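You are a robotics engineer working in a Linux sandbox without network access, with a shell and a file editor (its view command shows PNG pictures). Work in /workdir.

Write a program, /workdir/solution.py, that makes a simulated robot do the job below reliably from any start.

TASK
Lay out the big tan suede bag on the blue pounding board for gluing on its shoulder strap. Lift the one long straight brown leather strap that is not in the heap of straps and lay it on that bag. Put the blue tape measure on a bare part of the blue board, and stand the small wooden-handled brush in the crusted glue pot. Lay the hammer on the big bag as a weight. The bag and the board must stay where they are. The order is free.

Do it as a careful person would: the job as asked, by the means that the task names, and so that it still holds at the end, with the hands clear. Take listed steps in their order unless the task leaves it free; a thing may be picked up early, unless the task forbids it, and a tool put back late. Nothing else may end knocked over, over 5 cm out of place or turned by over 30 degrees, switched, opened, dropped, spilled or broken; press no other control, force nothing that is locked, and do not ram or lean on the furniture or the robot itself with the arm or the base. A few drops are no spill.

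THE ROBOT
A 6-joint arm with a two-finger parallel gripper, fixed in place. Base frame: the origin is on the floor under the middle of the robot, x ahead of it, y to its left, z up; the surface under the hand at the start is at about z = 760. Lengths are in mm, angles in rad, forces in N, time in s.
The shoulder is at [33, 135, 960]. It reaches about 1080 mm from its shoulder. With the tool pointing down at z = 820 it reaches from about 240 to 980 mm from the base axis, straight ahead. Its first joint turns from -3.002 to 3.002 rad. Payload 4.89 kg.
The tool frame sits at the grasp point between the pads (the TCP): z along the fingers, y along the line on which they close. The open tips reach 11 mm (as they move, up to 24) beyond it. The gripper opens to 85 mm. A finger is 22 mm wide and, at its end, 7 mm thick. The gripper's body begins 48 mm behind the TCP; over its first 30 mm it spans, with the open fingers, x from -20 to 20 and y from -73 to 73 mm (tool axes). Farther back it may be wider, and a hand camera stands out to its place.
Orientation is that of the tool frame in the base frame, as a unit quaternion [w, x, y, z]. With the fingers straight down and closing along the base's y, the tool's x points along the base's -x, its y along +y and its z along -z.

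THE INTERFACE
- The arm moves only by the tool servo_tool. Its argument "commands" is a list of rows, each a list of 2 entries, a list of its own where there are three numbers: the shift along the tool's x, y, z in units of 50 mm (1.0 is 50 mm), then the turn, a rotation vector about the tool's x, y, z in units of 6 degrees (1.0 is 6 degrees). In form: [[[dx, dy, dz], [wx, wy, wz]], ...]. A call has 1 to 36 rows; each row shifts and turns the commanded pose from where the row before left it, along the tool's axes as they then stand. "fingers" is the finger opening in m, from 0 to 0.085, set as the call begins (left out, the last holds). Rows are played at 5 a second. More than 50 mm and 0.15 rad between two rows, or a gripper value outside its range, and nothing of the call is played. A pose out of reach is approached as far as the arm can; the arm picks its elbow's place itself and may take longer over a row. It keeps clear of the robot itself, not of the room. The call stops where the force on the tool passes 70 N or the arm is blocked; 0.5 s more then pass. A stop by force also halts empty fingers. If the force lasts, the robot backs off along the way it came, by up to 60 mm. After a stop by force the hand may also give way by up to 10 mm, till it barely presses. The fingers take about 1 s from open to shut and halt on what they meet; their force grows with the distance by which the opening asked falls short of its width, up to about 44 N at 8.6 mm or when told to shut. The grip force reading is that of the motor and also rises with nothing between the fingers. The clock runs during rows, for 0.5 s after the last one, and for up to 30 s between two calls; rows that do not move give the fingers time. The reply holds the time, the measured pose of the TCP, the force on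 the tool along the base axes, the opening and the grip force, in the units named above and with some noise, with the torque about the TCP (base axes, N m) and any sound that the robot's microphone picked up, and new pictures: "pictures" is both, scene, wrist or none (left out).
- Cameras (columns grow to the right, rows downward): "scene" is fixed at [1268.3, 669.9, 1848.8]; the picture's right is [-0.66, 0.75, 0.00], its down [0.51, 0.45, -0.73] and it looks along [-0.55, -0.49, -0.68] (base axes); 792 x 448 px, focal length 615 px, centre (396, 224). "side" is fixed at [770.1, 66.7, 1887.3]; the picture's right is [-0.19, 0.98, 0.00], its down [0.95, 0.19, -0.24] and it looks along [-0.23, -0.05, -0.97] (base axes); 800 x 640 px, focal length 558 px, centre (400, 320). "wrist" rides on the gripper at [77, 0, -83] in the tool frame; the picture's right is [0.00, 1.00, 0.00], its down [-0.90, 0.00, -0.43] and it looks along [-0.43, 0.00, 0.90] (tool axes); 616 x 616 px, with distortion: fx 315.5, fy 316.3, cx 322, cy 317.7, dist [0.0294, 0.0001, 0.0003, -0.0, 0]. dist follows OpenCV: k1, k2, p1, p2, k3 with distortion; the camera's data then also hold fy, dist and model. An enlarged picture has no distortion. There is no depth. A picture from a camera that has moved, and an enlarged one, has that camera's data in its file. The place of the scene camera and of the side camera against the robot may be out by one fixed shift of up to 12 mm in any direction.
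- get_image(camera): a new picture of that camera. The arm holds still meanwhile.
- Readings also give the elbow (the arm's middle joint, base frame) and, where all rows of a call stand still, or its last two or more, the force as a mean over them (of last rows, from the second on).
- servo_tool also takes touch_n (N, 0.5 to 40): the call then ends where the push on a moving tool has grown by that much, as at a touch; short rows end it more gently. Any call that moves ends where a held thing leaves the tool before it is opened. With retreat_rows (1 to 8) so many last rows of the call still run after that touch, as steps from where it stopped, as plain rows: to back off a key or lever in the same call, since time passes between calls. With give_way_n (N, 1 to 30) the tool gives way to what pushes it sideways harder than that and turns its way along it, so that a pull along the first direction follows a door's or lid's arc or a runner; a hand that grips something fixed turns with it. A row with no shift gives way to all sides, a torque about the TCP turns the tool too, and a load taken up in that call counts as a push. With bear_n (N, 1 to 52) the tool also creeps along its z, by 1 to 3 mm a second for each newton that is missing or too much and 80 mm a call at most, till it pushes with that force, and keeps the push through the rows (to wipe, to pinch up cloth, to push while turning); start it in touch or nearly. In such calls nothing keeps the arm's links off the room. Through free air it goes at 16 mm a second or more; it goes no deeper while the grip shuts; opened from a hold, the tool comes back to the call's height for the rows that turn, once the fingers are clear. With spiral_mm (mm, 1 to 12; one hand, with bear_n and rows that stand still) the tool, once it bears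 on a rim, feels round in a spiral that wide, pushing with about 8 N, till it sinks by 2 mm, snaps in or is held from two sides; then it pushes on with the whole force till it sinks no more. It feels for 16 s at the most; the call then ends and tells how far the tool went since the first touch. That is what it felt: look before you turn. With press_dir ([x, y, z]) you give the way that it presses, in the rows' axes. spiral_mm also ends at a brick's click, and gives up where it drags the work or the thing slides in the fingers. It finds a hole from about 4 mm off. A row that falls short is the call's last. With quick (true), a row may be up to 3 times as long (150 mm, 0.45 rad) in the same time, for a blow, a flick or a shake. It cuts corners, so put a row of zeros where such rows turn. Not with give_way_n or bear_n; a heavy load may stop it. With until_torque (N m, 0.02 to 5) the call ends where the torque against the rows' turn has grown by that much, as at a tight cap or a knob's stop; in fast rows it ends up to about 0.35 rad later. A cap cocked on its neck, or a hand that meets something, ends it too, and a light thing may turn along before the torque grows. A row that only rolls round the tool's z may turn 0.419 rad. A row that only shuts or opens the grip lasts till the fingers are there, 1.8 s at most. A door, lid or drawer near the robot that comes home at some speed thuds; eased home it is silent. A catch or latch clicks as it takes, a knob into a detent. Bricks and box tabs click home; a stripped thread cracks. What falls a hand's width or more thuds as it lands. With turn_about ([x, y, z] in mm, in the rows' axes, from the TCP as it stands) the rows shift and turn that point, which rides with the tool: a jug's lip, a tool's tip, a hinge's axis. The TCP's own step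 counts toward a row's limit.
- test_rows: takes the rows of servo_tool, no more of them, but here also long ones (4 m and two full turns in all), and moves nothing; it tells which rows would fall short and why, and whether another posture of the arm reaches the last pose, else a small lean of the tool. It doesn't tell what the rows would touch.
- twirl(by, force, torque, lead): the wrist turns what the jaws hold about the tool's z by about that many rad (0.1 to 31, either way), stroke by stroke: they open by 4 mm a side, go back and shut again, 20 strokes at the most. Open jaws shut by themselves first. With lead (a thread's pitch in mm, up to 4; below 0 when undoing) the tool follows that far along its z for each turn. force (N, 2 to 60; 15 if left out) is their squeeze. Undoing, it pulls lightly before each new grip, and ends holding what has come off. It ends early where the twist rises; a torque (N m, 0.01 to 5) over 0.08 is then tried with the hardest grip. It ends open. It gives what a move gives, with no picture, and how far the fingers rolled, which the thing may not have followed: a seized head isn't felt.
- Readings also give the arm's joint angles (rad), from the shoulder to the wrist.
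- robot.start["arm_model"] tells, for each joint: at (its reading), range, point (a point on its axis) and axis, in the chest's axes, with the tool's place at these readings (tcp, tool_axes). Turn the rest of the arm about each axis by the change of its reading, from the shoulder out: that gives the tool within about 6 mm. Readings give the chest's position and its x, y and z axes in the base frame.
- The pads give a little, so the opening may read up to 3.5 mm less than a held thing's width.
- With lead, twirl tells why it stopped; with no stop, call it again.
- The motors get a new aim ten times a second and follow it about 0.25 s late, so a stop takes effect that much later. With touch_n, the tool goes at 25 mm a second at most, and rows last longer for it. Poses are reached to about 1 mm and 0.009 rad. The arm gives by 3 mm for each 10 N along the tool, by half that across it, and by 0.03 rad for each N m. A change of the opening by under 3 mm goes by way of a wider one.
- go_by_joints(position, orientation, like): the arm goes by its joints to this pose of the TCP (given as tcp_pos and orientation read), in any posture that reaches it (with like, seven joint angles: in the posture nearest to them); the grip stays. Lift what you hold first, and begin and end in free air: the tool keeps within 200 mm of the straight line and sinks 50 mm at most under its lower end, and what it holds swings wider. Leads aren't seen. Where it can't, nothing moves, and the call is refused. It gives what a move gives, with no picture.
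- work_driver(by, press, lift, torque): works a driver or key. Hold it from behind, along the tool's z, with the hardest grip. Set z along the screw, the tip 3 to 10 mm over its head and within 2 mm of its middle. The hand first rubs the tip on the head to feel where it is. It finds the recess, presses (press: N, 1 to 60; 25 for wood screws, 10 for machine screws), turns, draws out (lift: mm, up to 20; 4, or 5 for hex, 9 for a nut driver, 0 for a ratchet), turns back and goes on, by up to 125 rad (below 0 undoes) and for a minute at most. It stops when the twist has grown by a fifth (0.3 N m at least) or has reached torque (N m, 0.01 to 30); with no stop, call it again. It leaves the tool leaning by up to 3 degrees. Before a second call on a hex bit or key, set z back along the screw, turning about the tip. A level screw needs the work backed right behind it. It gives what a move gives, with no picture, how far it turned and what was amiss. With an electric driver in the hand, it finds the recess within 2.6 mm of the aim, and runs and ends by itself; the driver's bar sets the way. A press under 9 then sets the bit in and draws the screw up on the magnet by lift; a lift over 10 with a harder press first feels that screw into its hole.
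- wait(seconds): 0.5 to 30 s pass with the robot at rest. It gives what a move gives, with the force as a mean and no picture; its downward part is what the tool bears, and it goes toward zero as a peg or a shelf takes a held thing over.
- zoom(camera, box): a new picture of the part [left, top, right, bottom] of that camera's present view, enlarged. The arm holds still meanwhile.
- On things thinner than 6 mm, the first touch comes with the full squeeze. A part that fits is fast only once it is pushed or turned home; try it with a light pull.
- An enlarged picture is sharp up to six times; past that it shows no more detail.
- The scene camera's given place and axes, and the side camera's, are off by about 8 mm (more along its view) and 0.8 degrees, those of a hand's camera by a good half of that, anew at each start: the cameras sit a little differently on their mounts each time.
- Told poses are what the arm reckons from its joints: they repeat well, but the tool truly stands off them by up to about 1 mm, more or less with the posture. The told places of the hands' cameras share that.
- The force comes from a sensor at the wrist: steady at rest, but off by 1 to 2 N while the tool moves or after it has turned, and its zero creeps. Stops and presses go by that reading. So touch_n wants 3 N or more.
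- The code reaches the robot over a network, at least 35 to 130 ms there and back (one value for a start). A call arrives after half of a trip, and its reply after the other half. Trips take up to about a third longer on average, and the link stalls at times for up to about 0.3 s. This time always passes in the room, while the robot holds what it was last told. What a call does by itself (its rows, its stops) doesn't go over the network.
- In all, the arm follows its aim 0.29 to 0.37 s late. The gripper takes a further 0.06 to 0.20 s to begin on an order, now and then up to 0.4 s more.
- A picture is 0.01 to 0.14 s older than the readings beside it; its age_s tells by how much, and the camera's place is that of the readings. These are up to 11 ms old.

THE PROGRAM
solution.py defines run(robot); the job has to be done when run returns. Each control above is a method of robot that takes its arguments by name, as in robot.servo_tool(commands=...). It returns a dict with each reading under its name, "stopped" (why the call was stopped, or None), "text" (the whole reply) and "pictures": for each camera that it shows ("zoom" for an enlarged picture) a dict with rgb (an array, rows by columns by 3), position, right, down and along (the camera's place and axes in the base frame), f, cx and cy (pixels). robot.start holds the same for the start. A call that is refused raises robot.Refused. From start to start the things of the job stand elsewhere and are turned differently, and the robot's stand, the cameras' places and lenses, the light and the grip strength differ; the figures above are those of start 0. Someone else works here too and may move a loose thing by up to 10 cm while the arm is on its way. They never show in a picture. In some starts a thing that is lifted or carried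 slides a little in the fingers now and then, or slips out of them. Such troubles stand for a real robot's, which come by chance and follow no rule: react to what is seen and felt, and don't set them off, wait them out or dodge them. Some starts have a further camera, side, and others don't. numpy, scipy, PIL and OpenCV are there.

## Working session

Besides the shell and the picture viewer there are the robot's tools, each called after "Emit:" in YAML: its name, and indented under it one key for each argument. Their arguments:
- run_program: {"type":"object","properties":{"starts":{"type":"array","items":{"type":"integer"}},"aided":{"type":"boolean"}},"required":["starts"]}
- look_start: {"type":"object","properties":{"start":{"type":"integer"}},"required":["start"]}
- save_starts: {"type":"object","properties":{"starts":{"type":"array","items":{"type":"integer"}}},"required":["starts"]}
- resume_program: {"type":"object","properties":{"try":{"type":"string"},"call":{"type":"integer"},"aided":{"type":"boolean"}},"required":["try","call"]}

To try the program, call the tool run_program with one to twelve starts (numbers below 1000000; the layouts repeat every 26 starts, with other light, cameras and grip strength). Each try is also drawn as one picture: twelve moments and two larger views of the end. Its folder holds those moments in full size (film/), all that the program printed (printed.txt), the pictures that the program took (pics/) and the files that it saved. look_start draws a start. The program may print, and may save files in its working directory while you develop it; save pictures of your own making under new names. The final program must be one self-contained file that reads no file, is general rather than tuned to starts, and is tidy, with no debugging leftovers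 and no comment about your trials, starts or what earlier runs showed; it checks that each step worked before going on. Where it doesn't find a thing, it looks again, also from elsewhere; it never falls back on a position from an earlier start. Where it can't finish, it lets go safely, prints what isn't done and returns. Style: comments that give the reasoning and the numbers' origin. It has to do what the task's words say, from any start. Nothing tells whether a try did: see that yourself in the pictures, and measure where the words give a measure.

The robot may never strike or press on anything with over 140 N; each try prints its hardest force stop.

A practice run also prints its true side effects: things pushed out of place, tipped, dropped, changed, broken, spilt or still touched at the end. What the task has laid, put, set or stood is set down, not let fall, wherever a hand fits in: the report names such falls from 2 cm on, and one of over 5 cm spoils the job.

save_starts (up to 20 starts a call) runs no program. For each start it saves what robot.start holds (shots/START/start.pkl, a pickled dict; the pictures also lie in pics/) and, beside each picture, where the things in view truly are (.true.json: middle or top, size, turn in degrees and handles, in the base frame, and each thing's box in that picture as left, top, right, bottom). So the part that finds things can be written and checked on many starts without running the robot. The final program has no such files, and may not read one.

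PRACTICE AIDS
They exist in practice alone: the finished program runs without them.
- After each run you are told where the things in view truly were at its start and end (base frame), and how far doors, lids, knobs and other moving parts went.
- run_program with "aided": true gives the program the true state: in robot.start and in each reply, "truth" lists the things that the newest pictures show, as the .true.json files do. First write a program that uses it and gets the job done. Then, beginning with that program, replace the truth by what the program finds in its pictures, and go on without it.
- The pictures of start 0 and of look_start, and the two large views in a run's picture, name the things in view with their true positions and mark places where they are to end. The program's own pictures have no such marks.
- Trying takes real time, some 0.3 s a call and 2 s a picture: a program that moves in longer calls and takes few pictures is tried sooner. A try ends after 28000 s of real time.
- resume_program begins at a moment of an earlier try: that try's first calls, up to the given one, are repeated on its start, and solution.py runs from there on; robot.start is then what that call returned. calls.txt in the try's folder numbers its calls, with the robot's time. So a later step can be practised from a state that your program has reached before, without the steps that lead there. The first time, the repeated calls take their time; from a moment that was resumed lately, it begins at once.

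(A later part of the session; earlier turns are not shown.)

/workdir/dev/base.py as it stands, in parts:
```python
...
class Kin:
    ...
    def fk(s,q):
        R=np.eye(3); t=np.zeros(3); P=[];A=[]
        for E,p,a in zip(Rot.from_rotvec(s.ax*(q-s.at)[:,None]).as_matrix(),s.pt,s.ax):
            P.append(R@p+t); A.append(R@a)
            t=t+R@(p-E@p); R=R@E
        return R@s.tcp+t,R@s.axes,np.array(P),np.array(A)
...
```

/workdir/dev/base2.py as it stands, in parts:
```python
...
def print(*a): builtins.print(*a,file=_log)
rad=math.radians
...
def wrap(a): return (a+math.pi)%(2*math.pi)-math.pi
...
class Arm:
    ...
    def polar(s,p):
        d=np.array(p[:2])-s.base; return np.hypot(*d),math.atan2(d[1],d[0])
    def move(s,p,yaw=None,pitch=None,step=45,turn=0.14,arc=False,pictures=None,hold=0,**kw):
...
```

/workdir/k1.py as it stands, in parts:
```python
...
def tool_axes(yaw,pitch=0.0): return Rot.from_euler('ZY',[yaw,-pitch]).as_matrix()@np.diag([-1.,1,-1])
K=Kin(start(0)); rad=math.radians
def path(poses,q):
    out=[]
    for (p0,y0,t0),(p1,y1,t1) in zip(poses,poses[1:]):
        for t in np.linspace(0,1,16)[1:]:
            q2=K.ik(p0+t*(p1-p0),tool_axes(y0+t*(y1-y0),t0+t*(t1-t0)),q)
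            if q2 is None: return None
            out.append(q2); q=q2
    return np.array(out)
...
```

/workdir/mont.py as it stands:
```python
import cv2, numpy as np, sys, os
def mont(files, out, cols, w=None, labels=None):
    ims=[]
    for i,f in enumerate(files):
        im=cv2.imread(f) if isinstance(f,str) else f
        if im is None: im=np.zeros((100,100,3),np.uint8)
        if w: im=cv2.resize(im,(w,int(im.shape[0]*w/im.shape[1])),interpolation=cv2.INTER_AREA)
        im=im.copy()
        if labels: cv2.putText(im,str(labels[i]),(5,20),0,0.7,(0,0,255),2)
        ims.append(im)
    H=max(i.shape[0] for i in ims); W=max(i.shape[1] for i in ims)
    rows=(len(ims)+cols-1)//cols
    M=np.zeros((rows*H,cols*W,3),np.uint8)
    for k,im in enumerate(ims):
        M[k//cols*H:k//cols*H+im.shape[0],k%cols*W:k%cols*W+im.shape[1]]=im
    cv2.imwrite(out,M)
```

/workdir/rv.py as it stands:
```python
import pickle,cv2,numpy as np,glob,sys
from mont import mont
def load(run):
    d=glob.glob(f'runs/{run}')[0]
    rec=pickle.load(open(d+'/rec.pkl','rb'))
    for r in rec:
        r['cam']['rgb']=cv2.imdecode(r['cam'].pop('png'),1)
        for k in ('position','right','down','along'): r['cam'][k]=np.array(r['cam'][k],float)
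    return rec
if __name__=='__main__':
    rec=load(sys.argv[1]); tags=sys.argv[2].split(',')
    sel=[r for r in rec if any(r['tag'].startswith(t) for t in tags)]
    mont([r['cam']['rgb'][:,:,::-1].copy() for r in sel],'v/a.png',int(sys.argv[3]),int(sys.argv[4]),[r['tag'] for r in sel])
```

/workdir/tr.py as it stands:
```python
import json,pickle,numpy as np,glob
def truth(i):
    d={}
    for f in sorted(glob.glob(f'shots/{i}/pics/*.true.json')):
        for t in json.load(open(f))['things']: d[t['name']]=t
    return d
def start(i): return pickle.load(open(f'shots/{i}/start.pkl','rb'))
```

```bash
cd /workdir; cat > k2.py <<'E'
from k1 import *
for r in (300,380,460,540,620,700,760,810,860,900):
    s=''
    for off in (-45,-60,-75,-90,-97,-104,-110,-116):
        h=rad(off); P=np.array([60+r,0,0.]); f=-np.array([math.cos(h),math.sin(h),0]); pit=rad(-84); R=tool_axes(h,pit); tip=np.array([-110,0,21.])
        at=lambda z,d:P+[0,0,z]+f*d-R@tip
        ps=[(K.tcp,0,0),(P+[0,0,960]-77*f,h,0),(at(865,0),h,pit),(at(790,0),h,pit),(at(790,31),h,pit),(at(790,-30),h,pit),(at(890,-50),h,0)]
        Q=path(ps,K.at)
        if Q is None: s+=f'{off}: FAIL       | '; continue
        Q=Q[15:]; zs=np.array([K.fk(q)[2][:,2] for q in Q])
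        s+=f'{off}: e{np.degrees(Q[:,2].min()):3.0f} s{np.abs(np.sin(Q[:,4])).min():.2f} z{zs[:,3:5].min():4.0f} | '
    print(r,s)
E
python3 k2.py
```

```text
300 -45: e102 s0.98 z1026 | -60: e109 s0.95 z1026 | -75: e116 s0.90 z1026 | -90: e124 s0.84 z1026 | -97: e128 s0.81 z1026 | -104: e132 s0.78 z1026 | -110: e134 s0.75 z1026 | -116: e134 s0.73 z1026 | 
380 -45: e 88 s0.97 z1026 | -60: e 95 s0.91 z1026 | -75: e104 s0.84 z1026 | -90: e114 s0.74 z1026 | -97: e119 s0.69 z1026 | -104: e123 s0.64 z1026 | -110: e126 s0.59 z1025 | -116: e127 s0.53 z1025 | 
460 -45: e 71 s0.95 z1026 | -60: e 80 s0.88 z1026 | -75: e 91 s0.78 z1026 | -90: e103 s0.66 z1026 | -97: e108 s0.59 z1025 | -104: e113 s0.52 z1025 | -110: e117 s0.45 z1024 | -116: e118 s0.38 z1023 | 
540 -45: e 49 s0.93 z1026 | -60: e 62 s0.85 z1026 | -75: e 76 s0.73 z1026 | -90: e 89 s0.59 z1025 | -97: e 96 s0.51 z1025 | -104: e102 s0.42 z1024 | -110: e106 s0.34 z1022 | -116: e107 s0.26 z1019 | 
620 -45: FAIL       | -60: e 36 s0.82 z1026 | -75: e 56 s0.69 z1026 | -90: e 74 s0.53 z1025 | -97: e 81 s0.44 z1024 | -104: e 89 s0.35 z1022 | -110: e 93 s0.26 z1019 | -116: e 94 s0.18 z1008 | 
700 -45: FAIL       | -60: FAIL       | -75: e 27 s0.65 z1026 | -90: e 55 s0.48 z1024 | -97: e 65 s0.38 z1023 | -104: e 74 s0.29 z1020 | -110: e 78 s0.20 z1012 | -116: e 79 s0.13 z 985 | 
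760 -45: FAIL       | -60: FAIL       | -75: FAIL       | -90: e 34 s0.45 z1024 | -97: e 49 s0.35 z1022 | -104: e 61 s0.25 z1018 | -110: e 65 s0.17 z1005 | -116: e 66 s0.11 z 955 | 
810 -45: FAIL       | -60: FAIL       | -75: FAIL       | -90: FAIL       | -97: e 30 s0.32 z1022 | -104: e 48 s0.22 z1015 | -110: e 51 s0.14 z 996 | -116: e 53 s0.10 z 926 | 
860 -45: FAIL       | -60: FAIL       | -75: FAIL       | -90: FAIL       | -97: FAIL       | -104: e 29 s0.20 z1012 | -110: e 33 s0.13 z 985 | -116: e 35 s0.10 z 900 | 
900 -45: FAIL       | -60: FAIL       | -75: FAIL       | -90: FAIL       | -97: FAIL       | -104: FAIL       | -110: FAIL       | -116: e  6 s0.10 z 884 | 
```

```bash
cd /workdir; cat > dev/e8.py <<'E'
def run(robot):
    a=Arm(robot); T=a.T; rec=[]
    def pol(r,az,z): return np.array([60+r*math.cos(az),r*math.sin(az),z])
    def hd(y): return np.array([math.cos(y),math.sin(y),0])
    def snap(tag):
        c=dict(a.r['pictures']['wrist']); c['png']=cv2.imencode('.png',c.pop('rgb'))[1]
        rec.append(dict(tag=tag,cam=c,p=a.p,R=a.R,w=a.r['gripper_width'],T=json.loads(json.dumps(T))))
    def over(tag,c,h=300,yaw=None):
        r,az=a.polar(c); yaw=az if yaw is None else yaw
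        p=np.array([c[0],c[1],760+h-83])+77*hd(yaw); r,az=a.polar(p)
        p=pol(np.clip(r,260,830),az,p[2])
        a.move(p,yaw,0,arc=True,hold=2,pictures='wrist',fingers=0.085); snap(tag)
    def rise(z=980): a.move([a.p[0],a.p[1],max(z,a.p[2])])
    for az in (54,18,-18,-54):
        a.move(pol(420,rad(az),1200),rad(az),0,arc=True,hold=2,pictures='wrist'); snap('survey')
    for az in (-54,-18,18,54):
        a.move(pol(600,rad(az),1200),rad(az),rad(15),arc=True,hold=2,pictures='wrist'); snap('survey')
    B=np.array(T['suede shoulder bag']['centre']); r,az=a.polar(B)
    a.move(pol(r-130,az,1230),az,rad(5),arc=True,hold=2,pictures='wrist'); snap('bag')
    H="cobbler's hammer"
    t=T[H]; y=rad(t['yaw']); g=np.array(t['centre'])-72*hd(y)+14*hd(y+math.pi/2)
    over('hammer',t['centre'],320); t=T[H]; y=rad(t['yaw']); g=np.array(t['centre'])-72*hd(y)+14*hd(y+math.pi/2)
    a.move([g[0],g[1],880],y,fingers=0.04,hold=2,pictures='wrist'); snap('hammer low'); rise()
    over('pot',T['crusted glue pot']['centre'],300)
    N='glue brush'; over('brush',T[N]['centre']); t=T[N]; c=np.array(t['centre']); y=rad(t['yaw']); m=c-25*hd(y)
    a.move([m[0],m[1],890],y,fingers=0.03,hold=2,pictures='wrist'); snap('brush low'); rise()
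    N='tape measure'; over('tape',T[N]['centre']); t=T[N]; c=np.array(t['centre']); y=rad(t['yaw'])
    az=a.polar(c)[1]-0.3; y=az+wrap(2*(y-az))/2
    a.move([c[0],c[1],900],y,fingers=0.06,hold=2,pictures='wrist'); snap('tape low'); rise()
    N='long shoulder strap'; r,az=a.polar(T[N]['centre'])
    a.move(pol(r+50,az,1200),az,0,arc=True,hold=2,pictures='wrist',fingers=0.085); snap('strap')
    pickle.dump(rec,open('rec.pkl','wb'))
E
cat dev/base2.py dev/e8.py > solution.py; df -h . | tail -1
```

```text
/dev/vda        252G  2.2G   79G   3% /
```

Emit:
run_program:
  starts: [104,105,106,107,108,109,110,111,112,113,114,115]
  aided: true

```text
start 104: the program ran to its end; ended at 61 s after 20 calls; force stops 0; side effects: none; picture: runs/011_start104/film.png
truly, at the start (base frame, mm): long shoulder strap middle [350.0, -51.0, 761.0], its own corners [[329.0, 269.0, 761.0], [345.0, -371.0, 761.0], [371.0, -370.0, 761.0], [355.0, 269.0, 761.0]], 100% lying open; suede shoulder bag middle [704.0, 312.0, 788.0]; tape measure middle [432.0, -27.0, 793.0], turned 73.0 degrees; pounding board top [775.0, 235.0, 770.0], turned -87.0 degrees; glue brush middle [331.0, -115.0, 766.0], turned -173.0 degrees; crusted glue pot middle [460.0, -289.0, 801.0], turned -104.0 degrees; cobbler's hammer middle [635.0, -308.0, 774.0], turned -90.0 degrees
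truly, at the end (base frame, mm): long shoulder strap middle [350.0, -51.0, 761.0], its own corners [[329.0, 269.0, 761.0], [345.0, -371.0, 761.0], [371.0, -370.0, 761.0], [355.0, 269.0, 761.0]], 100% lying open; suede shoulder bag middle [704.0, 312.0, 788.0]; tape measure middle [432.0, -27.0, 793.0], turned 73.0 degrees; pounding board top [775.0, 235.0, 770.0], turned -87.0 degrees; glue brush middle [331.0, -115.0, 766.0], turned -173.0 degrees; crusted glue pot middle [460.0, -289.0, 801.0], turned -104.0 degrees; cobbler's hammer middle [635.0, -308.0, 774.0], turned -90.0 degrees

start 105: the program ran to its end; ended at 53 s after 20 calls; force stops 0; side effects: none; picture: runs/011_start105/film.png
truly, at the start (base frame, mm): long shoulder strap middle [400.0, -51.0, 761.0], its own corners [[379.0, 269.0, 761.0], [395.0, -371.0, 761.0], [421.0, -370.0, 761.0], [405.0, 269.0, 761.0]], 100% lying open; suede shoulder bag middle [754.0, 312.0, 788.0]; tape measure middle [294.0, 113.0, 793.0], turned 58.0 degrees; pounding board top [825.0, 235.0, 770.0], turned -87.0 degrees; glue brush middle [527.0, -167.0, 763.0], turned 124.0 degrees; crusted glue pot middle [476.0, -441.0, 801.0], turned 34.0 degrees; cobbler's hammer middle [685.0, -308.0, 774.0], turned -90.0 degrees
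truly, at the end (base frame, mm): long shoulder strap middle [400.0, -51.0, 761.0], its own corners [[379.0, 269.0, 761.0], [395.0, -371.0, 761.0], [421.0, -370.0, 761.0], [405.0, 269.0, 761.0]], 100% lying open; suede shoulder bag middle [754.0, 312.0, 788.0]; tape measure middle [294.0, 113.0, 793.0], turned 58.0 degrees; pounding board top [825.0, 235.0, 770.0], turned -87.0 degrees; glue brush middle [527.0, -167.0, 763.0], turned 124.0 degrees; crusted glue pot middle [476.0, -441.0, 801.0], turned 34.0 degrees; cobbler's hammer middle [685.0, -308.0, 774.0], turned -90.0 degrees

start 106: the program ran to its end; ended at 54 s after 20 calls; force stops 0; side effects: none; picture: runs/011_start106/film.png
truly, at the start (base frame, mm): long shoulder strap middle [400.0, -51.0, 761.0], its own corners [[379.0, 269.0, 761.0], [395.0, -371.0, 761.0], [421.0, -370.0, 761.0], [405.0, 269.0, 761.0]], 100% lying open; suede shoulder bag middle [754.0, 312.0, 788.0]; tape measure middle [500.0, 30.0, 793.0], turned -90.0 degrees; pounding board top [825.0, 235.0, 770.0], turned -87.0 degrees; glue brush middle [510.0, -113.0, 763.0], turned -90.0 degrees; crusted glue pot middle [550.0, -300.0, 801.0], turned -90.0 degrees; cobbler's hammer middle [685.0, -308.0, 774.0], turned -90.0 degrees
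truly, at the end (base frame, mm): long shoulder strap middle [400.0, -51.0, 761.0], its own corners [[379.0, 269.0, 761.0], [395.0, -371.0, 761.0], [421.0, -370.0, 761.0], [405.0, 269.0, 761.0]], 100% lying open; suede shoulder bag middle [754.0, 312.0, 788.0]; tape measure middle [500.0, 30.0, 793.0], turned -90.0 degrees; pounding board top [825.0, 235.0, 770.0], turned -87.0 degrees; glue brush middle [510.0, -113.0, 763.0], turned -90.0 degrees; crusted glue pot middle [550.0, -300.0, 801.0], turned -90.0 degrees; cobbler's hammer middle [685.0, -308.0, 774.0], turned -90.0 degrees

start 107: the program ran to its end; ended at 52 s after 20 calls; force stops 0; side effects: none; picture: runs/011_start107/film.png
truly, at the start (base frame, mm): long shoulder strap middle [400.0, -51.0, 761.0], its own corners [[379.0, 269.0, 761.0], [395.0, -371.0, 761.0], [421.0, -370.0, 761.0], [405.0, 269.0, 761.0]], 100% lying open; suede shoulder bag middle [754.0, 312.0, 788.0]; tape measure middle [516.0, -143.0, 793.0], turned 91.0 degrees; pounding board top [825.0, 235.0, 770.0], turned -87.0 degrees; glue brush middle [310.0, -195.0, 763.0], turned -101.0 degrees; crusted glue pot middle [405.0, -466.0, 801.0], turned 100.0 degrees; cobbler's hammer middle [685.0, -308.0, 774.0], turned -90.0 degrees; blue pounding board middle [825.0, 235.0, 765.0], turned -87.0 degrees
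truly, at the end (base frame, mm): long shoulder strap middle [400.0, -51.0, 761.0], its own corners [[379.0, 269.0, 761.0], [395.0, -371.0, 761.0], [421.0, -370.0, 761.0], [405.0, 269.0, 761.0]], 100% lying open; suede shoulder bag middle [754.0, 312.0, 788.0]; tape measure middle [516.0, -143.0, 793.0], turned 91.0 degrees; pounding board top [825.0, 235.0, 770.0], turned -87.0 degrees; glue brush middle [310.0, -195.0, 763.0], turned -101.0 degrees; crusted glue pot middle [405.0, -466.0, 801.0], turned 100.0 degrees; cobbler's hammer middle [685.0, -308.0, 774.0], turned -90.0 degrees

start 108: the program ran to its end; ended at 58 s after 20 calls; force stops 0; side effects: none; picture: runs/011_start108/film.png
truly, at the start (base frame, mm): long shoulder strap middle [400.0, -151.0, 761.0], its own corners [[379.0, 169.0, 761.0], [395.0, -471.0, 761.0], [421.0, -470.0, 761.0], [405.0, 169.0, 761.0]], 100% lying open; suede shoulder bag middle [754.0, 212.0, 788.0]; tape measure middle [520.0, -255.0, 793.0], turned -141.0 degrees; pounding board top [825.0, 135.0, 770.0], turned -87.0 degrees; glue brush middle [354.0, -182.0, 763.0], turned 90.0 degrees; crusted glue pot middle [488.0, -628.0, 801.0], turned -78.0 degrees; cobbler's hammer middle [685.0, -408.0, 774.0], turned -90.0 degrees
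truly, at the end (base frame, mm): long shoulder strap middle [400.0, -151.0, 761.0], its own corners [[379.0, 169.0, 761.0], [395.0, -471.0, 761.0], [421.0, -470.0, 761.0], [405.0, 169.0, 761.0]], 100% lying open; suede shoulder bag middle [754.0, 212.0, 788.0]; tape measure middle [520.0, -255.0, 793.0], turned -141.0 degrees; pounding board top [825.0, 135.0, 770.0], turned -87.0 degrees; glue brush middle [354.0, -182.0, 763.0], turned 90.0 degrees; crusted glue pot middle [488.0, -628.0, 801.0], turned -78.0 degrees; cobbler's hammer middle [685.0, -408.0, 774.0], turned -90.0 degrees

start 109: the program ran to its end; ended at 54 s after 20 calls; force stops 0; side effects: none; picture: runs/011_start109/film.png
truly, at the start (base frame, mm): long shoulder strap middle [400.0, 149.0, 762.0], its own corners [[379.0, 469.0, 761.0], [394.0, -170.0, 761.0], [420.0, -170.0, 761.0], [405.0, 469.0, 761.0]], 100% lying open; suede shoulder bag middle [754.0, 512.0, 788.0]; tape measure middle [285.0, 314.0, 793.0], turned -104.0 degrees; pounding board top [825.0, 435.0, 770.0], turned -87.0 degrees; glue brush middle [338.0, 10.0, 763.0], turned 143.0 degrees; crusted glue pot middle [510.0, -269.0, 801.0], turned -8.0 degrees; cobbler's hammer middle [685.0, -108.0, 774.0], turned -90.0 degrees; leather offcut middle [829.0, -81.0, 761.0], its own corners [[868.0, -45.0, 761.0], [779.0, -98.0, 761.0], [790.0, -117.0, 761.0], [879.0, -64.0, 761.0]], 100% lying open
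truly, at the end (base frame, mm): long shoulder strap middle [400.0, 149.0, 762.0], its own corners [[379.0, 469.0, 761.0], [394.0, -170.0, 761.0], [420.0, -170.0, 761.0], [405.0, 469.0, 761.0]], 100% lying open; suede shoulder bag middle [754.0, 512.0, 788.0]; tape measure middle [285.0, 314.0, 793.0], turned -104.0 degrees; pounding board top [825.0, 435.0, 770.0], turned -87.0 degrees; glue brush middle [338.0, 10.0, 763.0], turned 143.0 degrees; crusted glue pot middle [510.0, -269.0, 801.0], turned -8.0 degrees; cobbler's hammer middle [685.0, -108.0, 774.0], turned -90.0 degrees

start 110: the program ran to its end; ended at 59 s after 20 calls; force stops 0; side effects: none; picture: runs/011_start110/film.png
truly, at the start (base frame, mm): long shoulder strap middle [400.0, -1.0, 762.0], its own corners [[379.0, 318.0, 761.0], [394.0, -320.0, 761.0], [420.0, -320.0, 761.0], [405.0, 319.0, 761.0]], 100% lying open; suede shoulder bag middle [754.0, 362.0, 788.0]; tape measure middle [310.0, 228.0, 793.0], turned -154.0 degrees; pounding board top [825.0, 285.0, 770.0], turned -87.0 degrees; glue brush middle [363.0, -133.0, 763.0], turned 138.0 degrees; crusted glue pot middle [460.0, -464.0, 801.0], turned -124.0 degrees; cobbler's hammer middle [685.0, -258.0, 774.0], turned -90.0 degrees
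truly, at the end (base frame, mm): long shoulder strap middle [400.0, -1.0, 762.0], its own corners [[379.0, 318.0, 761.0], [394.0, -320.0, 761.0], [420.0, -320.0, 761.0], [405.0, 319.0, 761.0]], 100% lying open; suede shoulder bag middle [754.0, 362.0, 788.0]; tape measure middle [310.0, 228.0, 793.0], turned -154.0 degrees; pounding board top [825.0, 285.0, 770.0], turned -87.0 degrees; glue brush middle [363.0, -133.0, 763.0], turned 138.0 degrees; crusted glue pot middle [460.0, -464.0, 801.0], turned -124.0 degrees; cobbler's hammer middle [685.0, -258.0, 774.0], turned -90.0 degrees

start 111: the program ran to its end; ended at 57 s after 20 calls; force stops 0; side effects: none; picture: runs/011_start111/film.png
truly, at the start (base frame, mm): long shoulder strap middle [390.0, 176.0, 763.0], its own corners [[149.0, 386.0, 761.0], [611.0, -55.0, 761.0], [629.0, -36.0, 761.0], [167.0, 405.0, 761.0]], 100% lying open; suede shoulder bag middle [383.0, 683.0, 788.0]; tape measure middle [240.0, 206.0, 793.0], turned -178.0 degrees; pounding board top [487.0, 679.0, 770.0], turned -42.0 degrees; glue brush middle [492.0, 167.0, 767.0], turned -160.0 degrees; crusted glue pot middle [685.0, -122.0, 801.0], turned -24.0 degrees; cobbler's hammer middle [773.0, 197.0, 774.0], turned -45.0 degrees
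truly, at the end (base frame, mm): long shoulder strap middle [390.0, 176.0, 763.0], its own corners [[149.0, 386.0, 761.0], [611.0, -55.0, 761.0], [629.0, -36.0, 761.0], [167.0, 405.0, 761.0]], 100% lying open; suede shoulder bag middle [383.0, 683.0, 788.0]; tape measure middle [240.0, 206.0, 793.0], turned -178.0 degrees; pounding board top [487.0, 679.0, 770.0], turned -42.0 degrees; glue brush middle [492.0, 167.0, 767.0], turned -160.0 degrees; crusted glue pot middle [685.0, -122.0, 801.0], turned -24.0 degrees; cobbler's hammer middle [773.0, 197.0, 774.0], turned -45.0 degrees

start 112: the program ran to its end; ended at 48 s after 20 calls; force stops 0; side effects: none; picture: runs/011_start112/film.png
truly, at the start (base frame, mm): long shoulder strap middle [350.0, 49.0, 761.0], its own corners [[329.0, 369.0, 761.0], [345.0, -271.0, 761.0], [371.0, -270.0, 761.0], [355.0, 369.0, 761.0]], 100% lying open; suede shoulder bag middle [704.0, 412.0, 788.0]; tape measure middle [460.0, 27.0, 793.0], turned 112.0 degrees; pounding board top [775.0, 335.0, 770.0], turned -87.0 degrees; glue brush middle [466.0, -76.0, 763.0], turned 27.0 degrees; crusted glue pot middle [500.0, -200.0, 801.0], turned -90.0 degrees; cobbler's hammer middle [635.0, -208.0, 774.0], turned -90.0 degrees
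truly, at the end (base frame, mm): long shoulder strap middle [350.0, 49.0, 761.0], its own corners [[329.0, 369.0, 761.0], [345.0, -271.0, 761.0], [371.0, -270.0, 761.0], [355.0, 369.0, 761.0]], 100% lying open; suede shoulder bag middle [704.0, 412.0, 788.0]; tape measure middle [460.0, 27.0, 793.0], turned 112.0 degrees; pounding board top [775.0, 335.0, 770.0], turned -87.0 degrees; glue brush middle [466.0, -76.0, 763.0], turned 27.0 degrees; crusted glue pot middle [500.0, -200.0, 801.0], turned -90.0 degrees; cobbler's hammer middle [635.0, -208.0, 774.0], turned -90.0 degrees

start 113: the program ran to its end; ended at 49 s after 20 calls; force stops 0; side effects: none; picture: runs/011_start113/film.png
truly, at the start (base frame, mm): long shoulder strap middle [350.0, -1.0, 761.0], its own corners [[329.0, 319.0, 761.0], [345.0, -321.0, 761.0], [371.0, -320.0, 761.0], [355.0, 319.0, 761.0]], 100% lying open; suede shoulder bag middle [704.0, 362.0, 788.0]; tape measure middle [432.0, 5.0, 793.0], turned 47.0 degrees; pounding board top [775.0, 285.0, 770.0], turned -87.0 degrees; glue brush middle [280.0, -154.0, 763.0], turned -66.0 degrees; crusted glue pot middle [452.0, -365.0, 801.0], turned -175.0 degrees; cobbler's hammer middle [635.0, -258.0, 774.0], turned -90.0 degrees
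truly, at the end (base frame, mm): long shoulder strap middle [350.0, -1.0, 761.0], its own corners [[329.0, 319.0, 761.0], [345.0, -321.0, 761.0], [371.0, -320.0, 761.0], [355.0, 319.0, 761.0]], 100% lying open; suede shoulder bag middle [704.0, 362.0, 788.0]; tape measure middle [432.0, 5.0, 793.0], turned 47.0 degrees; pounding board top [775.0, 285.0, 770.0], turned -87.0 degrees; glue brush middle [280.0, -154.0, 763.0], turned -66.0 degrees; crusted glue pot middle [452.0, -365.0, 801.0], turned -175.0 degrees; cobbler's hammer middle [635.0, -258.0, 774.0], turned -90.0 degrees

start 114: the program ran to its end; ended at 57 s after 20 calls; force stops 0; side effects: none; picture: runs/011_start114/film.png
truly, at the start (base frame, mm): long shoulder strap middle [400.0, 48.0, 761.0], its own corners [[379.0, 367.0, 761.0], [396.0, -273.0, 761.0], [422.0, -272.0, 761.0], [405.0, 368.0, 761.0]], 100% lying open; suede shoulder bag middle [754.0, 412.0, 788.0]; tape measure middle [448.0, 84.0, 793.0], turned -102.0 degrees; pounding board top [825.0, 335.0, 770.0], turned -87.0 degrees; glue brush middle [533.0, -15.0, 763.0], turned 163.0 degrees; crusted glue pot middle [478.0, -309.0, 801.0], turned 51.0 degrees; cobbler's hammer middle [685.0, -208.0, 774.0], turned -90.0 degrees
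truly, at the end (base frame, mm): long shoulder strap middle [400.0, 48.0, 761.0], its own corners [[379.0, 367.0, 761.0], [396.0, -273.0, 761.0], [422.0, -272.0, 761.0], [405.0, 368.0, 761.0]], 100% lying open; suede shoulder bag middle [754.0, 412.0, 788.0]; tape measure middle [448.0, 84.0, 793.0], turned -102.0 degrees; pounding board top [825.0, 335.0, 770.0], turned -87.0 degrees; glue brush middle [533.0, -15.0, 763.0], turned 163.0 degrees; crusted glue pot middle [478.0, -309.0, 801.0], turned 51.0 degrees; cobbler's hammer middle [685.0, -208.0, 774.0], turned -90.0 degrees

start 115: the program ran to its end; ended at 55 s after 20 calls; force stops 0; side effects: none; picture: runs/011_start115/film.png
truly, at the start (base frame, mm): long shoulder strap middle [400.0, -51.0, 761.0], its own corners [[379.0, 269.0, 761.0], [395.0, -371.0, 761.0], [421.0, -370.0, 761.0], [405.0, 269.0, 761.0]], 100% lying open; suede shoulder bag middle [754.0, 312.0, 788.0]; tape measure middle [311.0, -69.0, 793.0], turned -23.0 degrees; pounding board top [825.0, 235.0, 770.0], turned -87.0 degrees; glue brush middle [503.0, -164.0, 763.0], turned 93.0 degrees; crusted glue pot middle [500.0, -507.0, 801.0], turned -177.0 degrees; cobbler's hammer middle [685.0, -308.0, 774.0], turned -90.0 degrees; blue pounding board middle [825.0, 235.0, 765.0], turned -87.0 degrees
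truly, at the end (base frame, mm): long shoulder strap middle [400.0, -51.0, 761.0], its own corners [[379.0, 269.0, 761.0], [395.0, -371.0, 761.0], [421.0, -370.0, 761.0], [405.0, 269.0, 761.0]], 100% lying open; suede shoulder bag middle [754.0, 312.0, 788.0]; tape measure middle [311.0, -69.0, 793.0], turned -23.0 degrees; pounding board top [825.0, 235.0, 770.0], turned -87.0 degrees; glue brush middle [503.0, -164.0, 763.0], turned 93.0 degrees; crusted glue pot middle [500.0, -507.0, 801.0], turned -177.0 degrees; cobbler's hammer middle [685.0, -308.0, 774.0], turned -90.0 degrees
```

Emit:
run_program:
  starts: [116,117,118,119,122,123,124,125,126,127,128,129]
  aided: true

```text
start 116: the program ran to its end; ended at 54 s after 20 calls; force stops 0; side effects: none; picture: runs/012_start116/film.png
truly, at the start (base frame, mm): long shoulder strap middle [351.0, -101.0, 762.0], its own corners [[329.0, 218.0, 761.0], [348.0, -421.0, 761.0], [374.0, -420.0, 761.0], [355.0, 219.0, 761.0]], 100% lying open; suede shoulder bag middle [704.0, 262.0, 788.0]; tape measure middle [473.0, -32.0, 793.0], turned -59.0 degrees; pounding board top [775.0, 185.0, 770.0], turned -87.0 degrees; glue brush middle [416.0, -197.0, 763.0], turned -130.0 degrees; crusted glue pot middle [457.0, -379.0, 801.0], turned -80.0 degrees; cobbler's hammer middle [635.0, -358.0, 774.0], turned -90.0 degrees
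truly, at the end (base frame, mm): long shoulder strap middle [351.0, -101.0, 762.0], its own corners [[329.0, 218.0, 761.0], [348.0, -421.0, 761.0], [374.0, -420.0, 761.0], [355.0, 219.0, 761.0]], 100% lying open; suede shoulder bag middle [704.0, 262.0, 788.0]; tape measure middle [473.0, -32.0, 793.0], turned -59.0 degrees; pounding board top [775.0, 185.0, 770.0], turned -87.0 degrees; glue brush middle [416.0, -197.0, 763.0], turned -130.0 degrees; crusted glue pot middle [457.0, -379.0, 801.0], turned -80.0 degrees; cobbler's hammer middle [635.0, -358.0, 774.0], turned -90.0 degrees

start 117: the program ran to its end; ended at 50 s after 20 calls; force stops 0; side effects: none; picture: runs/012_start117/film.png
truly, at the start (base frame, mm): long shoulder strap middle [401.0, -51.0, 762.0], its own corners [[379.0, 269.0, 761.0], [398.0, -371.0, 761.0], [424.0, -370.0, 761.0], [405.0, 269.0, 761.0]], 100% lying open; suede shoulder bag middle [754.0, 312.0, 788.0]; tape measure middle [342.0, -70.0, 793.0], turned -179.0 degrees; pounding board top [825.0, 235.0, 770.0], turned -87.0 degrees; glue brush middle [478.0, -153.0, 763.0], turned 42.0 degrees; crusted glue pot middle [489.0, -473.0, 801.0], turned 160.0 degrees; cobbler's hammer middle [685.0, -308.0, 774.0], turned -90.0 degrees
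truly, at the end (base frame, mm): long shoulder strap middle [401.0, -51.0, 762.0], its own corners [[379.0, 269.0, 761.0], [398.0, -371.0, 761.0], [424.0, -370.0, 761.0], [405.0, 269.0, 761.0]], 100% lying open; suede shoulder bag middle [754.0, 312.0, 788.0]; tape measure middle [342.0, -70.0, 793.0], turned -179.0 degrees; pounding board top [825.0, 235.0, 770.0], turned -87.0 degrees; glue brush middle [478.0, -153.0, 763.0], turned 42.0 degrees; crusted glue pot middle [489.0, -473.0, 801.0], turned 160.0 degrees; cobbler's hammer middle [685.0, -308.0, 774.0], turned -90.0 degrees

start 118: the program ran to its end; ended at 50 s after 20 calls; force stops 0; side effects: none; picture: runs/012_start118/film.png
truly, at the start (base frame, mm): long shoulder strap middle [248.0, 318.0, 761.0], its own corners [[7.0, 529.0, 761.0], [470.0, 87.0, 761.0], [488.0, 106.0, 761.0], [25.0, 548.0, 761.0]], 100% lying open; suede shoulder bag middle [242.0, 825.0, 788.0]; tape measure middle [111.0, 539.0, 793.0], turned -90.0 degrees; pounding board top [346.0, 820.0, 770.0], turned -42.0 degrees; glue brush middle [519.0, 189.0, 763.0], turned 42.0 degrees; crusted glue pot middle [656.0, 72.0, 801.0], turned 141.0 degrees; cobbler's hammer middle [632.0, 338.0, 774.0], turned -45.0 degrees
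truly, at the end (base frame, mm): long shoulder strap middle [248.0, 318.0, 761.0], its own corners [[7.0, 529.0, 761.0], [470.0, 87.0, 761.0], [488.0, 106.0, 761.0], [25.0, 548.0, 761.0]], 100% lying open; suede shoulder bag middle [242.0, 825.0, 788.0]; tape measure middle [111.0, 539.0, 793.0], turned -90.0 degrees; pounding board top [346.0, 820.0, 770.0], turned -42.0 degrees; glue brush middle [519.0, 189.0, 763.0], turned 42.0 degrees; crusted glue pot middle [656.0, 72.0, 801.0], turned 141.0 degrees; cobbler's hammer middle [632.0, 338.0, 774.0], turned -45.0 degrees

start 119: the program ran to its end; ended at 54 s after 20 calls; force stops 0; side effects: none; picture: runs/012_start119/film.png
truly, at the start (base frame, mm): long shoulder strap middle [400.0, -51.0, 761.0], its own corners [[379.0, 269.0, 761.0], [395.0, -371.0, 761.0], [421.0, -370.0, 761.0], [405.0, 269.0, 761.0]], 100% lying open; suede shoulder bag middle [754.0, 312.0, 788.0]; tape measure middle [459.0, 233.0, 793.0], turned -160.0 degrees; pounding board top [825.0, 235.0, 770.0], turned -87.0 degrees; glue brush middle [302.0, -139.0, 763.0], turned 117.0 degrees; crusted glue pot middle [550.0, -300.0, 801.0], turned -90.0 degrees; cobbler's hammer middle [685.0, -308.0, 774.0], turned -90.0 degrees
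truly, at the end (base frame, mm): long shoulder strap middle [400.0, -51.0, 761.0], its own corners [[379.0, 269.0, 761.0], [395.0, -371.0, 761.0], [421.0, -370.0, 761.0], [405.0, 269.0, 761.0]], 100% lying open; suede shoulder bag middle [754.0, 312.0, 788.0]; tape measure middle [459.0, 233.0, 793.0], turned -160.0 degrees; pounding board top [825.0, 235.0, 770.0], turned -87.0 degrees; glue brush middle [302.0, -139.0, 763.0], turned 117.0 degrees; crusted glue pot middle [550.0, -300.0, 801.0], turned -90.0 degrees; cobbler's hammer middle [685.0, -308.0, 774.0], turned -90.0 degrees

start 122: the program ran to its end; ended at 54 s after 20 calls; force stops 0; side effects: none; picture: runs/012_start122/film.png
truly, at the start (base frame, mm): long shoulder strap middle [400.0, -151.0, 761.0], its own corners [[378.0, 169.0, 761.0], [398.0, -471.0, 761.0], [424.0, -470.0, 761.0], [404.0, 169.0, 761.0]], 100% lying open; suede shoulder bag middle [754.0, 212.0, 788.0]; tape measure middle [458.0, -43.0, 793.0], turned 91.0 degrees; pounding board top [825.0, 135.0, 770.0], turned -87.0 degrees; glue brush middle [432.0, -191.0, 765.0], turned 53.0 degrees; crusted glue pot middle [523.0, -464.0, 801.0], turned -102.0 degrees; cobbler's hammer middle [685.0, -408.0, 774.0], turned -90.0 degrees
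truly, at the end (base frame, mm): long shoulder strap middle [400.0, -151.0, 761.0], its own corners [[378.0, 169.0, 761.0], [398.0, -471.0, 761.0], [424.0, -470.0, 761.0], [404.0, 169.0, 761.0]], 100% lying open; suede shoulder bag middle [754.0, 212.0, 788.0]; tape measure middle [458.0, -43.0, 793.0], turned 91.0 degrees; pounding board top [825.0, 135.0, 770.0], turned -87.0 degrees; glue brush middle [432.0, -191.0, 765.0], turned 53.0 degrees; crusted glue pot middle [523.0, -464.0, 801.0], turned -102.0 degrees; cobbler's hammer middle [685.0, -408.0, 774.0], turned -90.0 degrees

start 123: the program ran to its end; ended at 58 s after 20 calls; force stops 0; side effects: none; picture: runs/012_start123/film.png
truly, at the start (base frame, mm): long shoulder strap middle [400.0, -251.0, 761.0], its own corners [[379.0, 69.0, 761.0], [395.0, -571.0, 761.0], [421.0, -570.0, 761.0], [405.0, 69.0, 761.0]], 100% lying open; suede shoulder bag middle [754.0, 112.0, 788.0]; tape measure middle [445.0, 40.0, 793.0], turned 107.0 degrees; pounding board top [825.0, 35.0, 770.0], turned -87.0 degrees; glue brush middle [290.0, -231.0, 763.0], turned 84.0 degrees; crusted glue pot middle [488.0, -687.0, 801.0], turned 120.0 degrees; cobbler's hammer middle [685.0, -508.0, 774.0], turned -90.0 degrees
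truly, at the end (base frame, mm): long shoulder strap middle [400.0, -251.0, 761.0], its own corners [[379.0, 69.0, 761.0], [395.0, -571.0, 761.0], [421.0, -570.0, 761.0], [405.0, 69.0, 761.0]], 100% lying open; suede shoulder bag middle [754.0, 112.0, 788.0]; tape measure middle [445.0, 40.0, 793.0], turned 107.0 degrees; pounding board top [825.0, 35.0, 770.0], turned -87.0 degrees; glue brush middle [290.0, -231.0, 763.0], turned 84.0 degrees; crusted glue pot middle [488.0, -687.0, 801.0], turned 120.0 degrees; cobbler's hammer middle [685.0, -508.0, 774.0], turned -90.0 degrees

start 124: the program ran to its end; ended at 54 s after 20 calls; force stops 0; side effects: none; picture: runs/012_start124/film.png
truly, at the start (base frame, mm): long shoulder strap middle [401.0, -48.0, 761.0], its own corners [[377.0, 272.0, 761.0], [399.0, -368.0, 761.0], [425.0, -367.0, 761.0], [403.0, 272.0, 761.0]], 100% lying open; suede shoulder bag middle [754.0, 312.0, 788.0]; tape measure middle [384.0, -114.0, 795.0], turned 167.0 degrees; pounding board top [825.0, 235.0, 770.0], turned -87.0 degrees; glue brush middle [470.0, -146.0, 763.0], turned 78.0 degrees; crusted glue pot middle [509.0, -430.0, 801.0], turned 62.0 degrees; cobbler's hammer middle [685.0, -308.0, 774.0], turned -90.0 degrees; leather offcut middle [829.0, -281.0, 761.0], its own corners [[868.0, -245.0, 761.0], [779.0, -298.0, 761.0], [790.0, -317.0, 761.0], [879.0, -263.0, 761.0]], 100% lying open
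truly, at the end (base frame, mm): long shoulder strap middle [401.0, -48.0, 761.0], its own corners [[377.0, 272.0, 761.0], [399.0, -368.0, 761.0], [425.0, -367.0, 761.0], [403.0, 272.0, 761.0]], 100% lying open; suede shoulder bag middle [754.0, 312.0, 788.0]; tape measure middle [384.0, -114.0, 795.0], turned 167.0 degrees; pounding board top [825.0, 235.0, 770.0], turned -87.0 degrees; glue brush middle [470.0, -146.0, 763.0], turned 78.0 degrees; crusted glue pot middle [509.0, -430.0, 801.0], turned 62.0 degrees; cobbler's hammer middle [685.0, -308.0, 774.0], turned -90.0 degrees

start 125: the program ran to its end; ended at 52 s after 20 calls; force stops 0; side effects: none; picture: runs/012_start125/film.png
truly, at the start (base frame, mm): long shoulder strap middle [400.0, -51.0, 761.0], its own corners [[379.0, 269.0, 761.0], [395.0, -371.0, 761.0], [421.0, -370.0, 761.0], [405.0, 269.0, 761.0]], 100% lying open; suede shoulder bag middle [754.0, 312.0, 788.0]; tape measure middle [468.0, 30.0, 793.0], turned -58.0 degrees; pounding board top [825.0, 235.0, 770.0], turned -87.0 degrees; glue brush middle [308.0, -203.0, 763.0], turned -72.0 degrees; crusted glue pot middle [485.0, -427.0, 801.0], turned -136.0 degrees; cobbler's hammer middle [685.0, -308.0, 774.0], turned -90.0 degrees; leather offcut middle [829.0, -281.0, 761.0], its own corners [[868.0, -245.0, 761.0], [779.0, -298.0, 761.0], [790.0, -317.0, 761.0], [879.0, -264.0, 761.0]], 100% lying open
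truly, at the end (base frame, mm): long shoulder strap middle [400.0, -51.0, 761.0], its own corners [[379.0, 269.0, 761.0], [395.0, -371.0, 761.0], [421.0, -370.0, 761.0], [405.0, 269.0, 761.0]], 100% lying open; suede shoulder bag middle [754.0, 312.0, 788.0]; tape measure middle [468.0, 30.0, 793.0], turned -58.0 degrees; pounding board top [825.0, 235.0, 770.0], turned -87.0 degrees; glue brush middle [308.0, -203.0, 763.0], turned -72.0 degrees; crusted glue pot middle [485.0, -427.0, 801.0], turned -136.0 degrees; cobbler's hammer middle [685.0, -308.0, 774.0], turned -90.0 degrees

start 126: the program ran to its end; ended at 59 s after 20 calls; force stops 0; side effects: none; picture: runs/012_start126/film.png
truly, at the start (base frame, mm): long shoulder strap middle [401.0, -251.0, 764.0], its own corners [[378.0, 68.0, 761.0], [401.0, -571.0, 761.0], [427.0, -570.0, 761.0], [404.0, 69.0, 761.0]], 100% lying open; suede shoulder bag middle [754.0, 112.0, 788.0]; tape measure middle [323.0, -32.0, 793.0], turned 49.0 degrees; pounding board top [825.0, 35.0, 770.0], turned -87.0 degrees; glue brush middle [361.0, -291.0, 764.0], turned 170.0 degrees; crusted glue pot middle [498.0, -485.0, 801.0], turned 95.0 degrees; cobbler's hammer middle [685.0, -508.0, 774.0], turned -90.0 degrees
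truly, at the end (base frame, mm): long shoulder strap middle [401.0, -251.0, 764.0], its own corners [[378.0, 68.0, 761.0], [401.0, -571.0, 761.0], [427.0, -570.0, 761.0], [404.0, 69.0, 761.0]], 100% lying open; suede shoulder bag middle [754.0, 112.0, 788.0]; tape measure middle [323.0, -32.0, 793.0], turned 49.0 degrees; pounding board top [825.0, 35.0, 770.0], turned -87.0 degrees; glue brush middle [361.0, -291.0, 764.0], turned 170.0 degrees; crusted glue pot middle [498.0, -485.0, 801.0], turned 95.0 degrees; cobbler's hammer middle [685.0, -508.0, 774.0], turned -90.0 degrees

start 127: the program ran to its end; ended at 54 s after 20 calls; force stops 0; side effects: none; picture: runs/012_start127/film.png
truly, at the start (base frame, mm): long shoulder strap middle [400.0, -51.0, 761.0], its own corners [[379.0, 269.0, 761.0], [395.0, -371.0, 761.0], [421.0, -370.0, 761.0], [405.0, 269.0, 761.0]], 100% lying open; suede shoulder bag middle [754.0, 312.0, 788.0]; tape measure middle [341.0, -48.0, 793.0], turned -170.0 degrees; pounding board top [825.0, 235.0, 770.0], turned -87.0 degrees; glue brush middle [481.0, -191.0, 763.0], turned 96.0 degrees; crusted glue pot middle [448.0, -460.0, 801.0], turned -134.0 degrees; cobbler's hammer middle [685.0, -308.0, 774.0], turned -90.0 degrees
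truly, at the end (base frame, mm): long shoulder strap middle [400.0, -51.0, 761.0], its own corners [[379.0, 269.0, 761.0], [395.0, -371.0, 761.0], [421.0, -370.0, 761.0], [405.0, 269.0, 761.0]], 100% lying open; suede shoulder bag middle [754.0, 312.0, 788.0]; tape measure middle [341.0, -48.0, 793.0], turned -170.0 degrees; pounding board top [825.0, 235.0, 770.0], turned -87.0 degrees; glue brush middle [481.0, -191.0, 763.0], turned 96.0 degrees; crusted glue pot middle [448.0, -460.0, 801.0], turned -134.0 degrees; cobbler's hammer middle [685.0, -308.0, 774.0], turned -90.0 degrees

start 128: the program ran to its end; ended at 57 s after 20 calls; force stops 0; side effects: none; picture: runs/012_start128/film.png
truly, at the start (base frame, mm): long shoulder strap middle [401.0, -2.0, 763.0], its own corners [[380.0, 316.0, 761.0], [398.0, -321.0, 761.0], [424.0, -320.0, 761.0], [406.0, 317.0, 761.0]], 100% lying open; suede shoulder bag middle [754.0, 362.0, 788.0]; tape measure middle [349.0, 48.0, 793.0], turned 83.0 degrees; pounding board top [825.0, 285.0, 770.0], turned -87.0 degrees; glue brush middle [441.0, -107.0, 765.0], turned 113.0 degrees; crusted glue pot middle [430.0, -445.0, 801.0], turned 148.0 degrees; cobbler's hammer middle [685.0, -258.0, 774.0], turned -90.0 degrees
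truly, at the end (base frame, mm): long shoulder strap middle [401.0, -2.0, 763.0], its own corners [[380.0, 316.0, 761.0], [398.0, -321.0, 761.0], [424.0, -320.0, 761.0], [406.0, 317.0, 761.0]], 100% lying open; suede shoulder bag middle [754.0, 362.0, 788.0]; tape measure middle [349.0, 48.0, 793.0], turned 83.0 degrees; pounding board top [825.0, 285.0, 770.0], turned -87.0 degrees; glue brush middle [441.0, -107.0, 765.0], turned 113.0 degrees; crusted glue pot middle [430.0, -445.0, 801.0], turned 148.0 degrees; cobbler's hammer middle [685.0, -258.0, 774.0], turned -90.0 degrees

start 129: the program ran to its end; ended at 57 s after 20 calls; force stops 0; side effects: none; picture: runs/012_start129/film.png
truly, at the start (base frame, mm): long shoulder strap middle [351.0, -51.0, 761.0], its own corners [[329.0, 269.0, 761.0], [346.0, -371.0, 761.0], [372.0, -370.0, 761.0], [355.0, 269.0, 761.0]], 100% lying open; suede shoulder bag middle [704.0, 312.0, 788.0]; tape measure middle [395.0, 43.0, 793.0], turned 95.0 degrees; pounding board top [775.0, 235.0, 770.0], turned -87.0 degrees; glue brush middle [420.0, -116.0, 764.0], turned -173.0 degrees; crusted glue pot middle [475.0, -259.0, 801.0], turned 173.0 degrees; cobbler's hammer middle [635.0, -308.0, 774.0], turned -90.0 degrees
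truly, at the end (base frame, mm): long shoulder strap middle [351.0, -51.0, 761.0], its own corners [[329.0, 269.0, 761.0], [346.0, -371.0, 761.0], [372.0, -370.0, 761.0], [355.0, 269.0, 761.0]], 100% lying open; suede shoulder bag middle [704.0, 312.0, 788.0]; tape measure middle [395.0, 43.0, 793.0], turned 95.0 degrees; pounding board top [775.0, 235.0, 770.0], turned -87.0 degrees; glue brush middle [420.0, -116.0, 764.0], turned -173.0 degrees; crusted glue pot middle [475.0, -259.0, 801.0], turned 173.0 degrees; cobbler's hammer middle [635.0, -308.0, 774.0], turned -90.0 degrees
```

```bash
cd /workdir; cat > p1.py <<'E'
import math,glob,time,pickle,itertools
import numpy as np, cv2
from scipy.optimize import least_squares
from scipy.spatial.transform import Rotation
from rv import load
from mont import mont
ORIGIN=np.array([60.,0,760])
class View:
    def __init__(s,cam,R,mount=np.zeros(6)):
        s.cam=cam; s.R=R; s.rgb=cam['rgb']
        s.K=np.array([[cam['f'],0,cam['cx']],[0,cam['fy'],cam['cy']],[0,0,1]]); s.dist=np.array(cam['dist'])
        s.place(mount)
    def place(s,m):
        c=s.cam; s.pos=c['position']-ORIGIN+s.R@m[:3]
        s.axes=Rotation.from_rotvec(s.R@m[3:]).as_matrix()@np.array([c['right'],c['down'],c['along']]).T
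    def hit(s,px,z=0):
        d=cv2.convertPointsToHomogeneous(cv2.undistortPoints(np.float64(px).reshape(-1,1,2),s.K,s.dist))[:,0]@s.axes.T
        return s.pos+d*((z-s.pos[2])/d[:,2])[:,None]
    def project(s,P):
        v=(P-s.pos)@s.axes; x=v[...,0]/v[...,2]; y=v[...,1]/v[...,2]; r2=x*x+y*y; k1,k2,p1,p2,k3=s.dist
        k=1+r2*(k1+r2*(k2+r2*k3))
        return s.K[0,2]+s.K[0,0]*(x*k+2*p1*x*y+p2*(r2+2*x*x)), s.K[1,2]+s.K[1,1]*(y*k+p1*(r2+2*y*y)+2*p2*x*y)
def calibrate(views,verbose=False):
    sift=cv2.SIFT_create(1500,contrastThreshold=0.02); F=[]
    for v in views:
        m=np.zeros(v.rgb.shape[:2],np.uint8); m[:370]=1
        k,d=sift.detectAndCompute(cv2.cvtColor(v.rgb,cv2.COLOR_RGB2GRAY),m); F.append((np.array([x.pt for x in k])-0.25,d))
    pairs=[]
    for i,j in itertools.combinations(range(len(views)),2):
        if np.linalg.norm(views[i].pos-views[j].pos)>450: continue
        ms=[(a.queryIdx,a.trainIdx) for a,b in cv2.BFMatcher().knnMatch(F[i][1],F[j][1],2) if a.distance<0.75*b.distance]
        if not ms: continue
        ms=np.array(ms); a=F[i][0][ms[:,0]]; b=F[j][0][ms[:,1]]
        ok=np.linalg.norm(views[i].hit(a)-views[j].hit(b),axis=1)<25
        if ok.sum()>5: pairs.append((i,j,a[ok],b[ok]))
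    def res(m):
        for v in views: v.place(m[:6])
        return np.concatenate([(views[i].hit(a,m[6])-views[j].hit(b,m[6]))[:,:2].ravel() for i,j,a,b in pairs]+[m/[3,3,1,.005,.005,.005,20]])
    m=np.zeros(7)
    for sc in (3,0.7): 
        r=least_squares(res,m,loss='cauchy',f_scale=sc,x_scale=[3,3,3,.005,.005,.005,3]); m=r.x
    e=res(m)
    if verbose: print(len(e)//2,'med',np.median(np.abs(e)).round(2),m[:3].round(1),np.degrees(m[3:6]).round(2),m[6].round(1))
    return m
RUNS=sorted(x[5:] for x in glob.glob('runs/01[012]_*'))
if __name__=='__main__':
    M={}
    for run in RUNS:
        rec=load(run); t=time.time()
        vs=[View(r['cam'],r['R']) for r in rec if r['tag']=='survey']
        print(run,end=' '); M[run]=calibrate(vs,True)
    print(time.time()-t)
    pickle.dump(M,open('mounts.pkl','wb'))
E
python3 p1.py
```

```text
010_start0 959 med 0.27 [ 3.7  2.9 -3.9] [-0.41  0.34 -0.53] 5.2
010_start14 1186 med 0.31 [ 1.3 -1.3 -3.9] [-0.16  0.31 -0.05] 4.5
010_start19 717 med 0.34 [ 2.   6.1 -5.2] [ 0.47 -0.27  0.19] 2.8
010_start20 814 med 0.29 [ 1.  -2.9 -4.3] [-0.04 -0.62 -0.05] -4.2
010_start5 1282 med 0.29 [  3.8  -0.3 -11.6] [0.19 0.22 0.28] -1.6
010_start7 919 med 0.43 [ 0.3 -2.5  1.4] [ 0.2  -0.11  0.24] 2.8
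011_start104 1370 med 0.29 [ 2.7  5.4 -5.8] [ 0.07  0.11 -0.51] 1.9
011_start105 1261 med 0.27 [ 2.  -0.8 -1.5] [ 0.52 -0.24 -0.05] 1.2
011_start106 1175 med 0.33 [ 4.9 -2.3  1.7] [-0.14  0.36 -0.34] -0.7
011_start107 1411 med 0.25 [-2.   0.7  0.3] [ 0.18  0.11 -0.23] 0.8
011_start108 1132 med 0.33 [-0.6 -2.2 -3.7] [0.23 0.24 0.31] 6.0
011_start109 1574 med 0.28 [-8.3  2.7 -2.7] [-0.09 -0.05 -0.54] 3.9
011_start110 1470 med 0.28 [-5.   1.4  0.7] [-0.18 -0.29 -0.43] -0.6
011_start111 1445 med 0.29 [-3.2 -0.   3.5] [ 0.37 -0.07  0.65] -4.5
011_start112 1388 med 0.33 [  5.1   1.4 -11.5] [ 0.26 -0.39 -0.53] 3.7
011_start113 815 med 0.43 [-1.  -0.2  0.9] [ 0.17 -0.2   0.08] 4.4
011_start114 1499 med 0.26 [-0.1 -7.2  0.6] [ 0.01 -0.51 -0.25] 4.0
011_start115 1602 med 0.26 [-3.7 -2.  -8.8] [-0.36  0.03 -0.16] -0.2
012_start116 1170 med 0.28 [ 4.4 -2.5  0. ] [-0.16  0.2  -0.13] 2.2
012_start117 1386 med 0.28 [-5.1 -2.1 -4.8] [ 0.3  -0.14 -0.39] 3.3
012_start118 1400 med 0.38 [ 3.7  3.7 -4.1] [-0.76  0.    0.58] -1.1
012_start119 1291 med 0.28 [ 1.2  3.8 -6.6] [ 0.02 -0.55  0.58] -1.2
012_start122 989 med 0.36 [-3.2  1.3 -0.8] [-0.01  0.02  0.19] 3.7
012_start123 747 med 0.48 [-1.   2.6  0.1] [-0.14  0.04  0.45] 4.4
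012_start124 1069 med 0.34 [ 2.1 -2.7 -2.8] [-0.2   0.16  0.07] -1.2
012_start125 1395 med 0.28 [-5.2  4.4 -1.8] [-0.31  0.02 -0.44] 3.0
012_start126 923 med 0.36 [ 2.1 -0.7 -5.7] [-0.24  0.13  0.01] 2.7
012_start127 1293 med 0.3 [-4.4  5.2  6.3] [-0.13  0.62 -0.25] -0.1
012_start128 1662 med 0.29 [ 2.8 -0.4 -3.8] [0.21 0.05 0.21] -0.3
012_start129 1075 med 0.33 [ 2.2 -1.5 -1.3] [0.15 0.12 0.38] 2.6
1.2291984558105469
```

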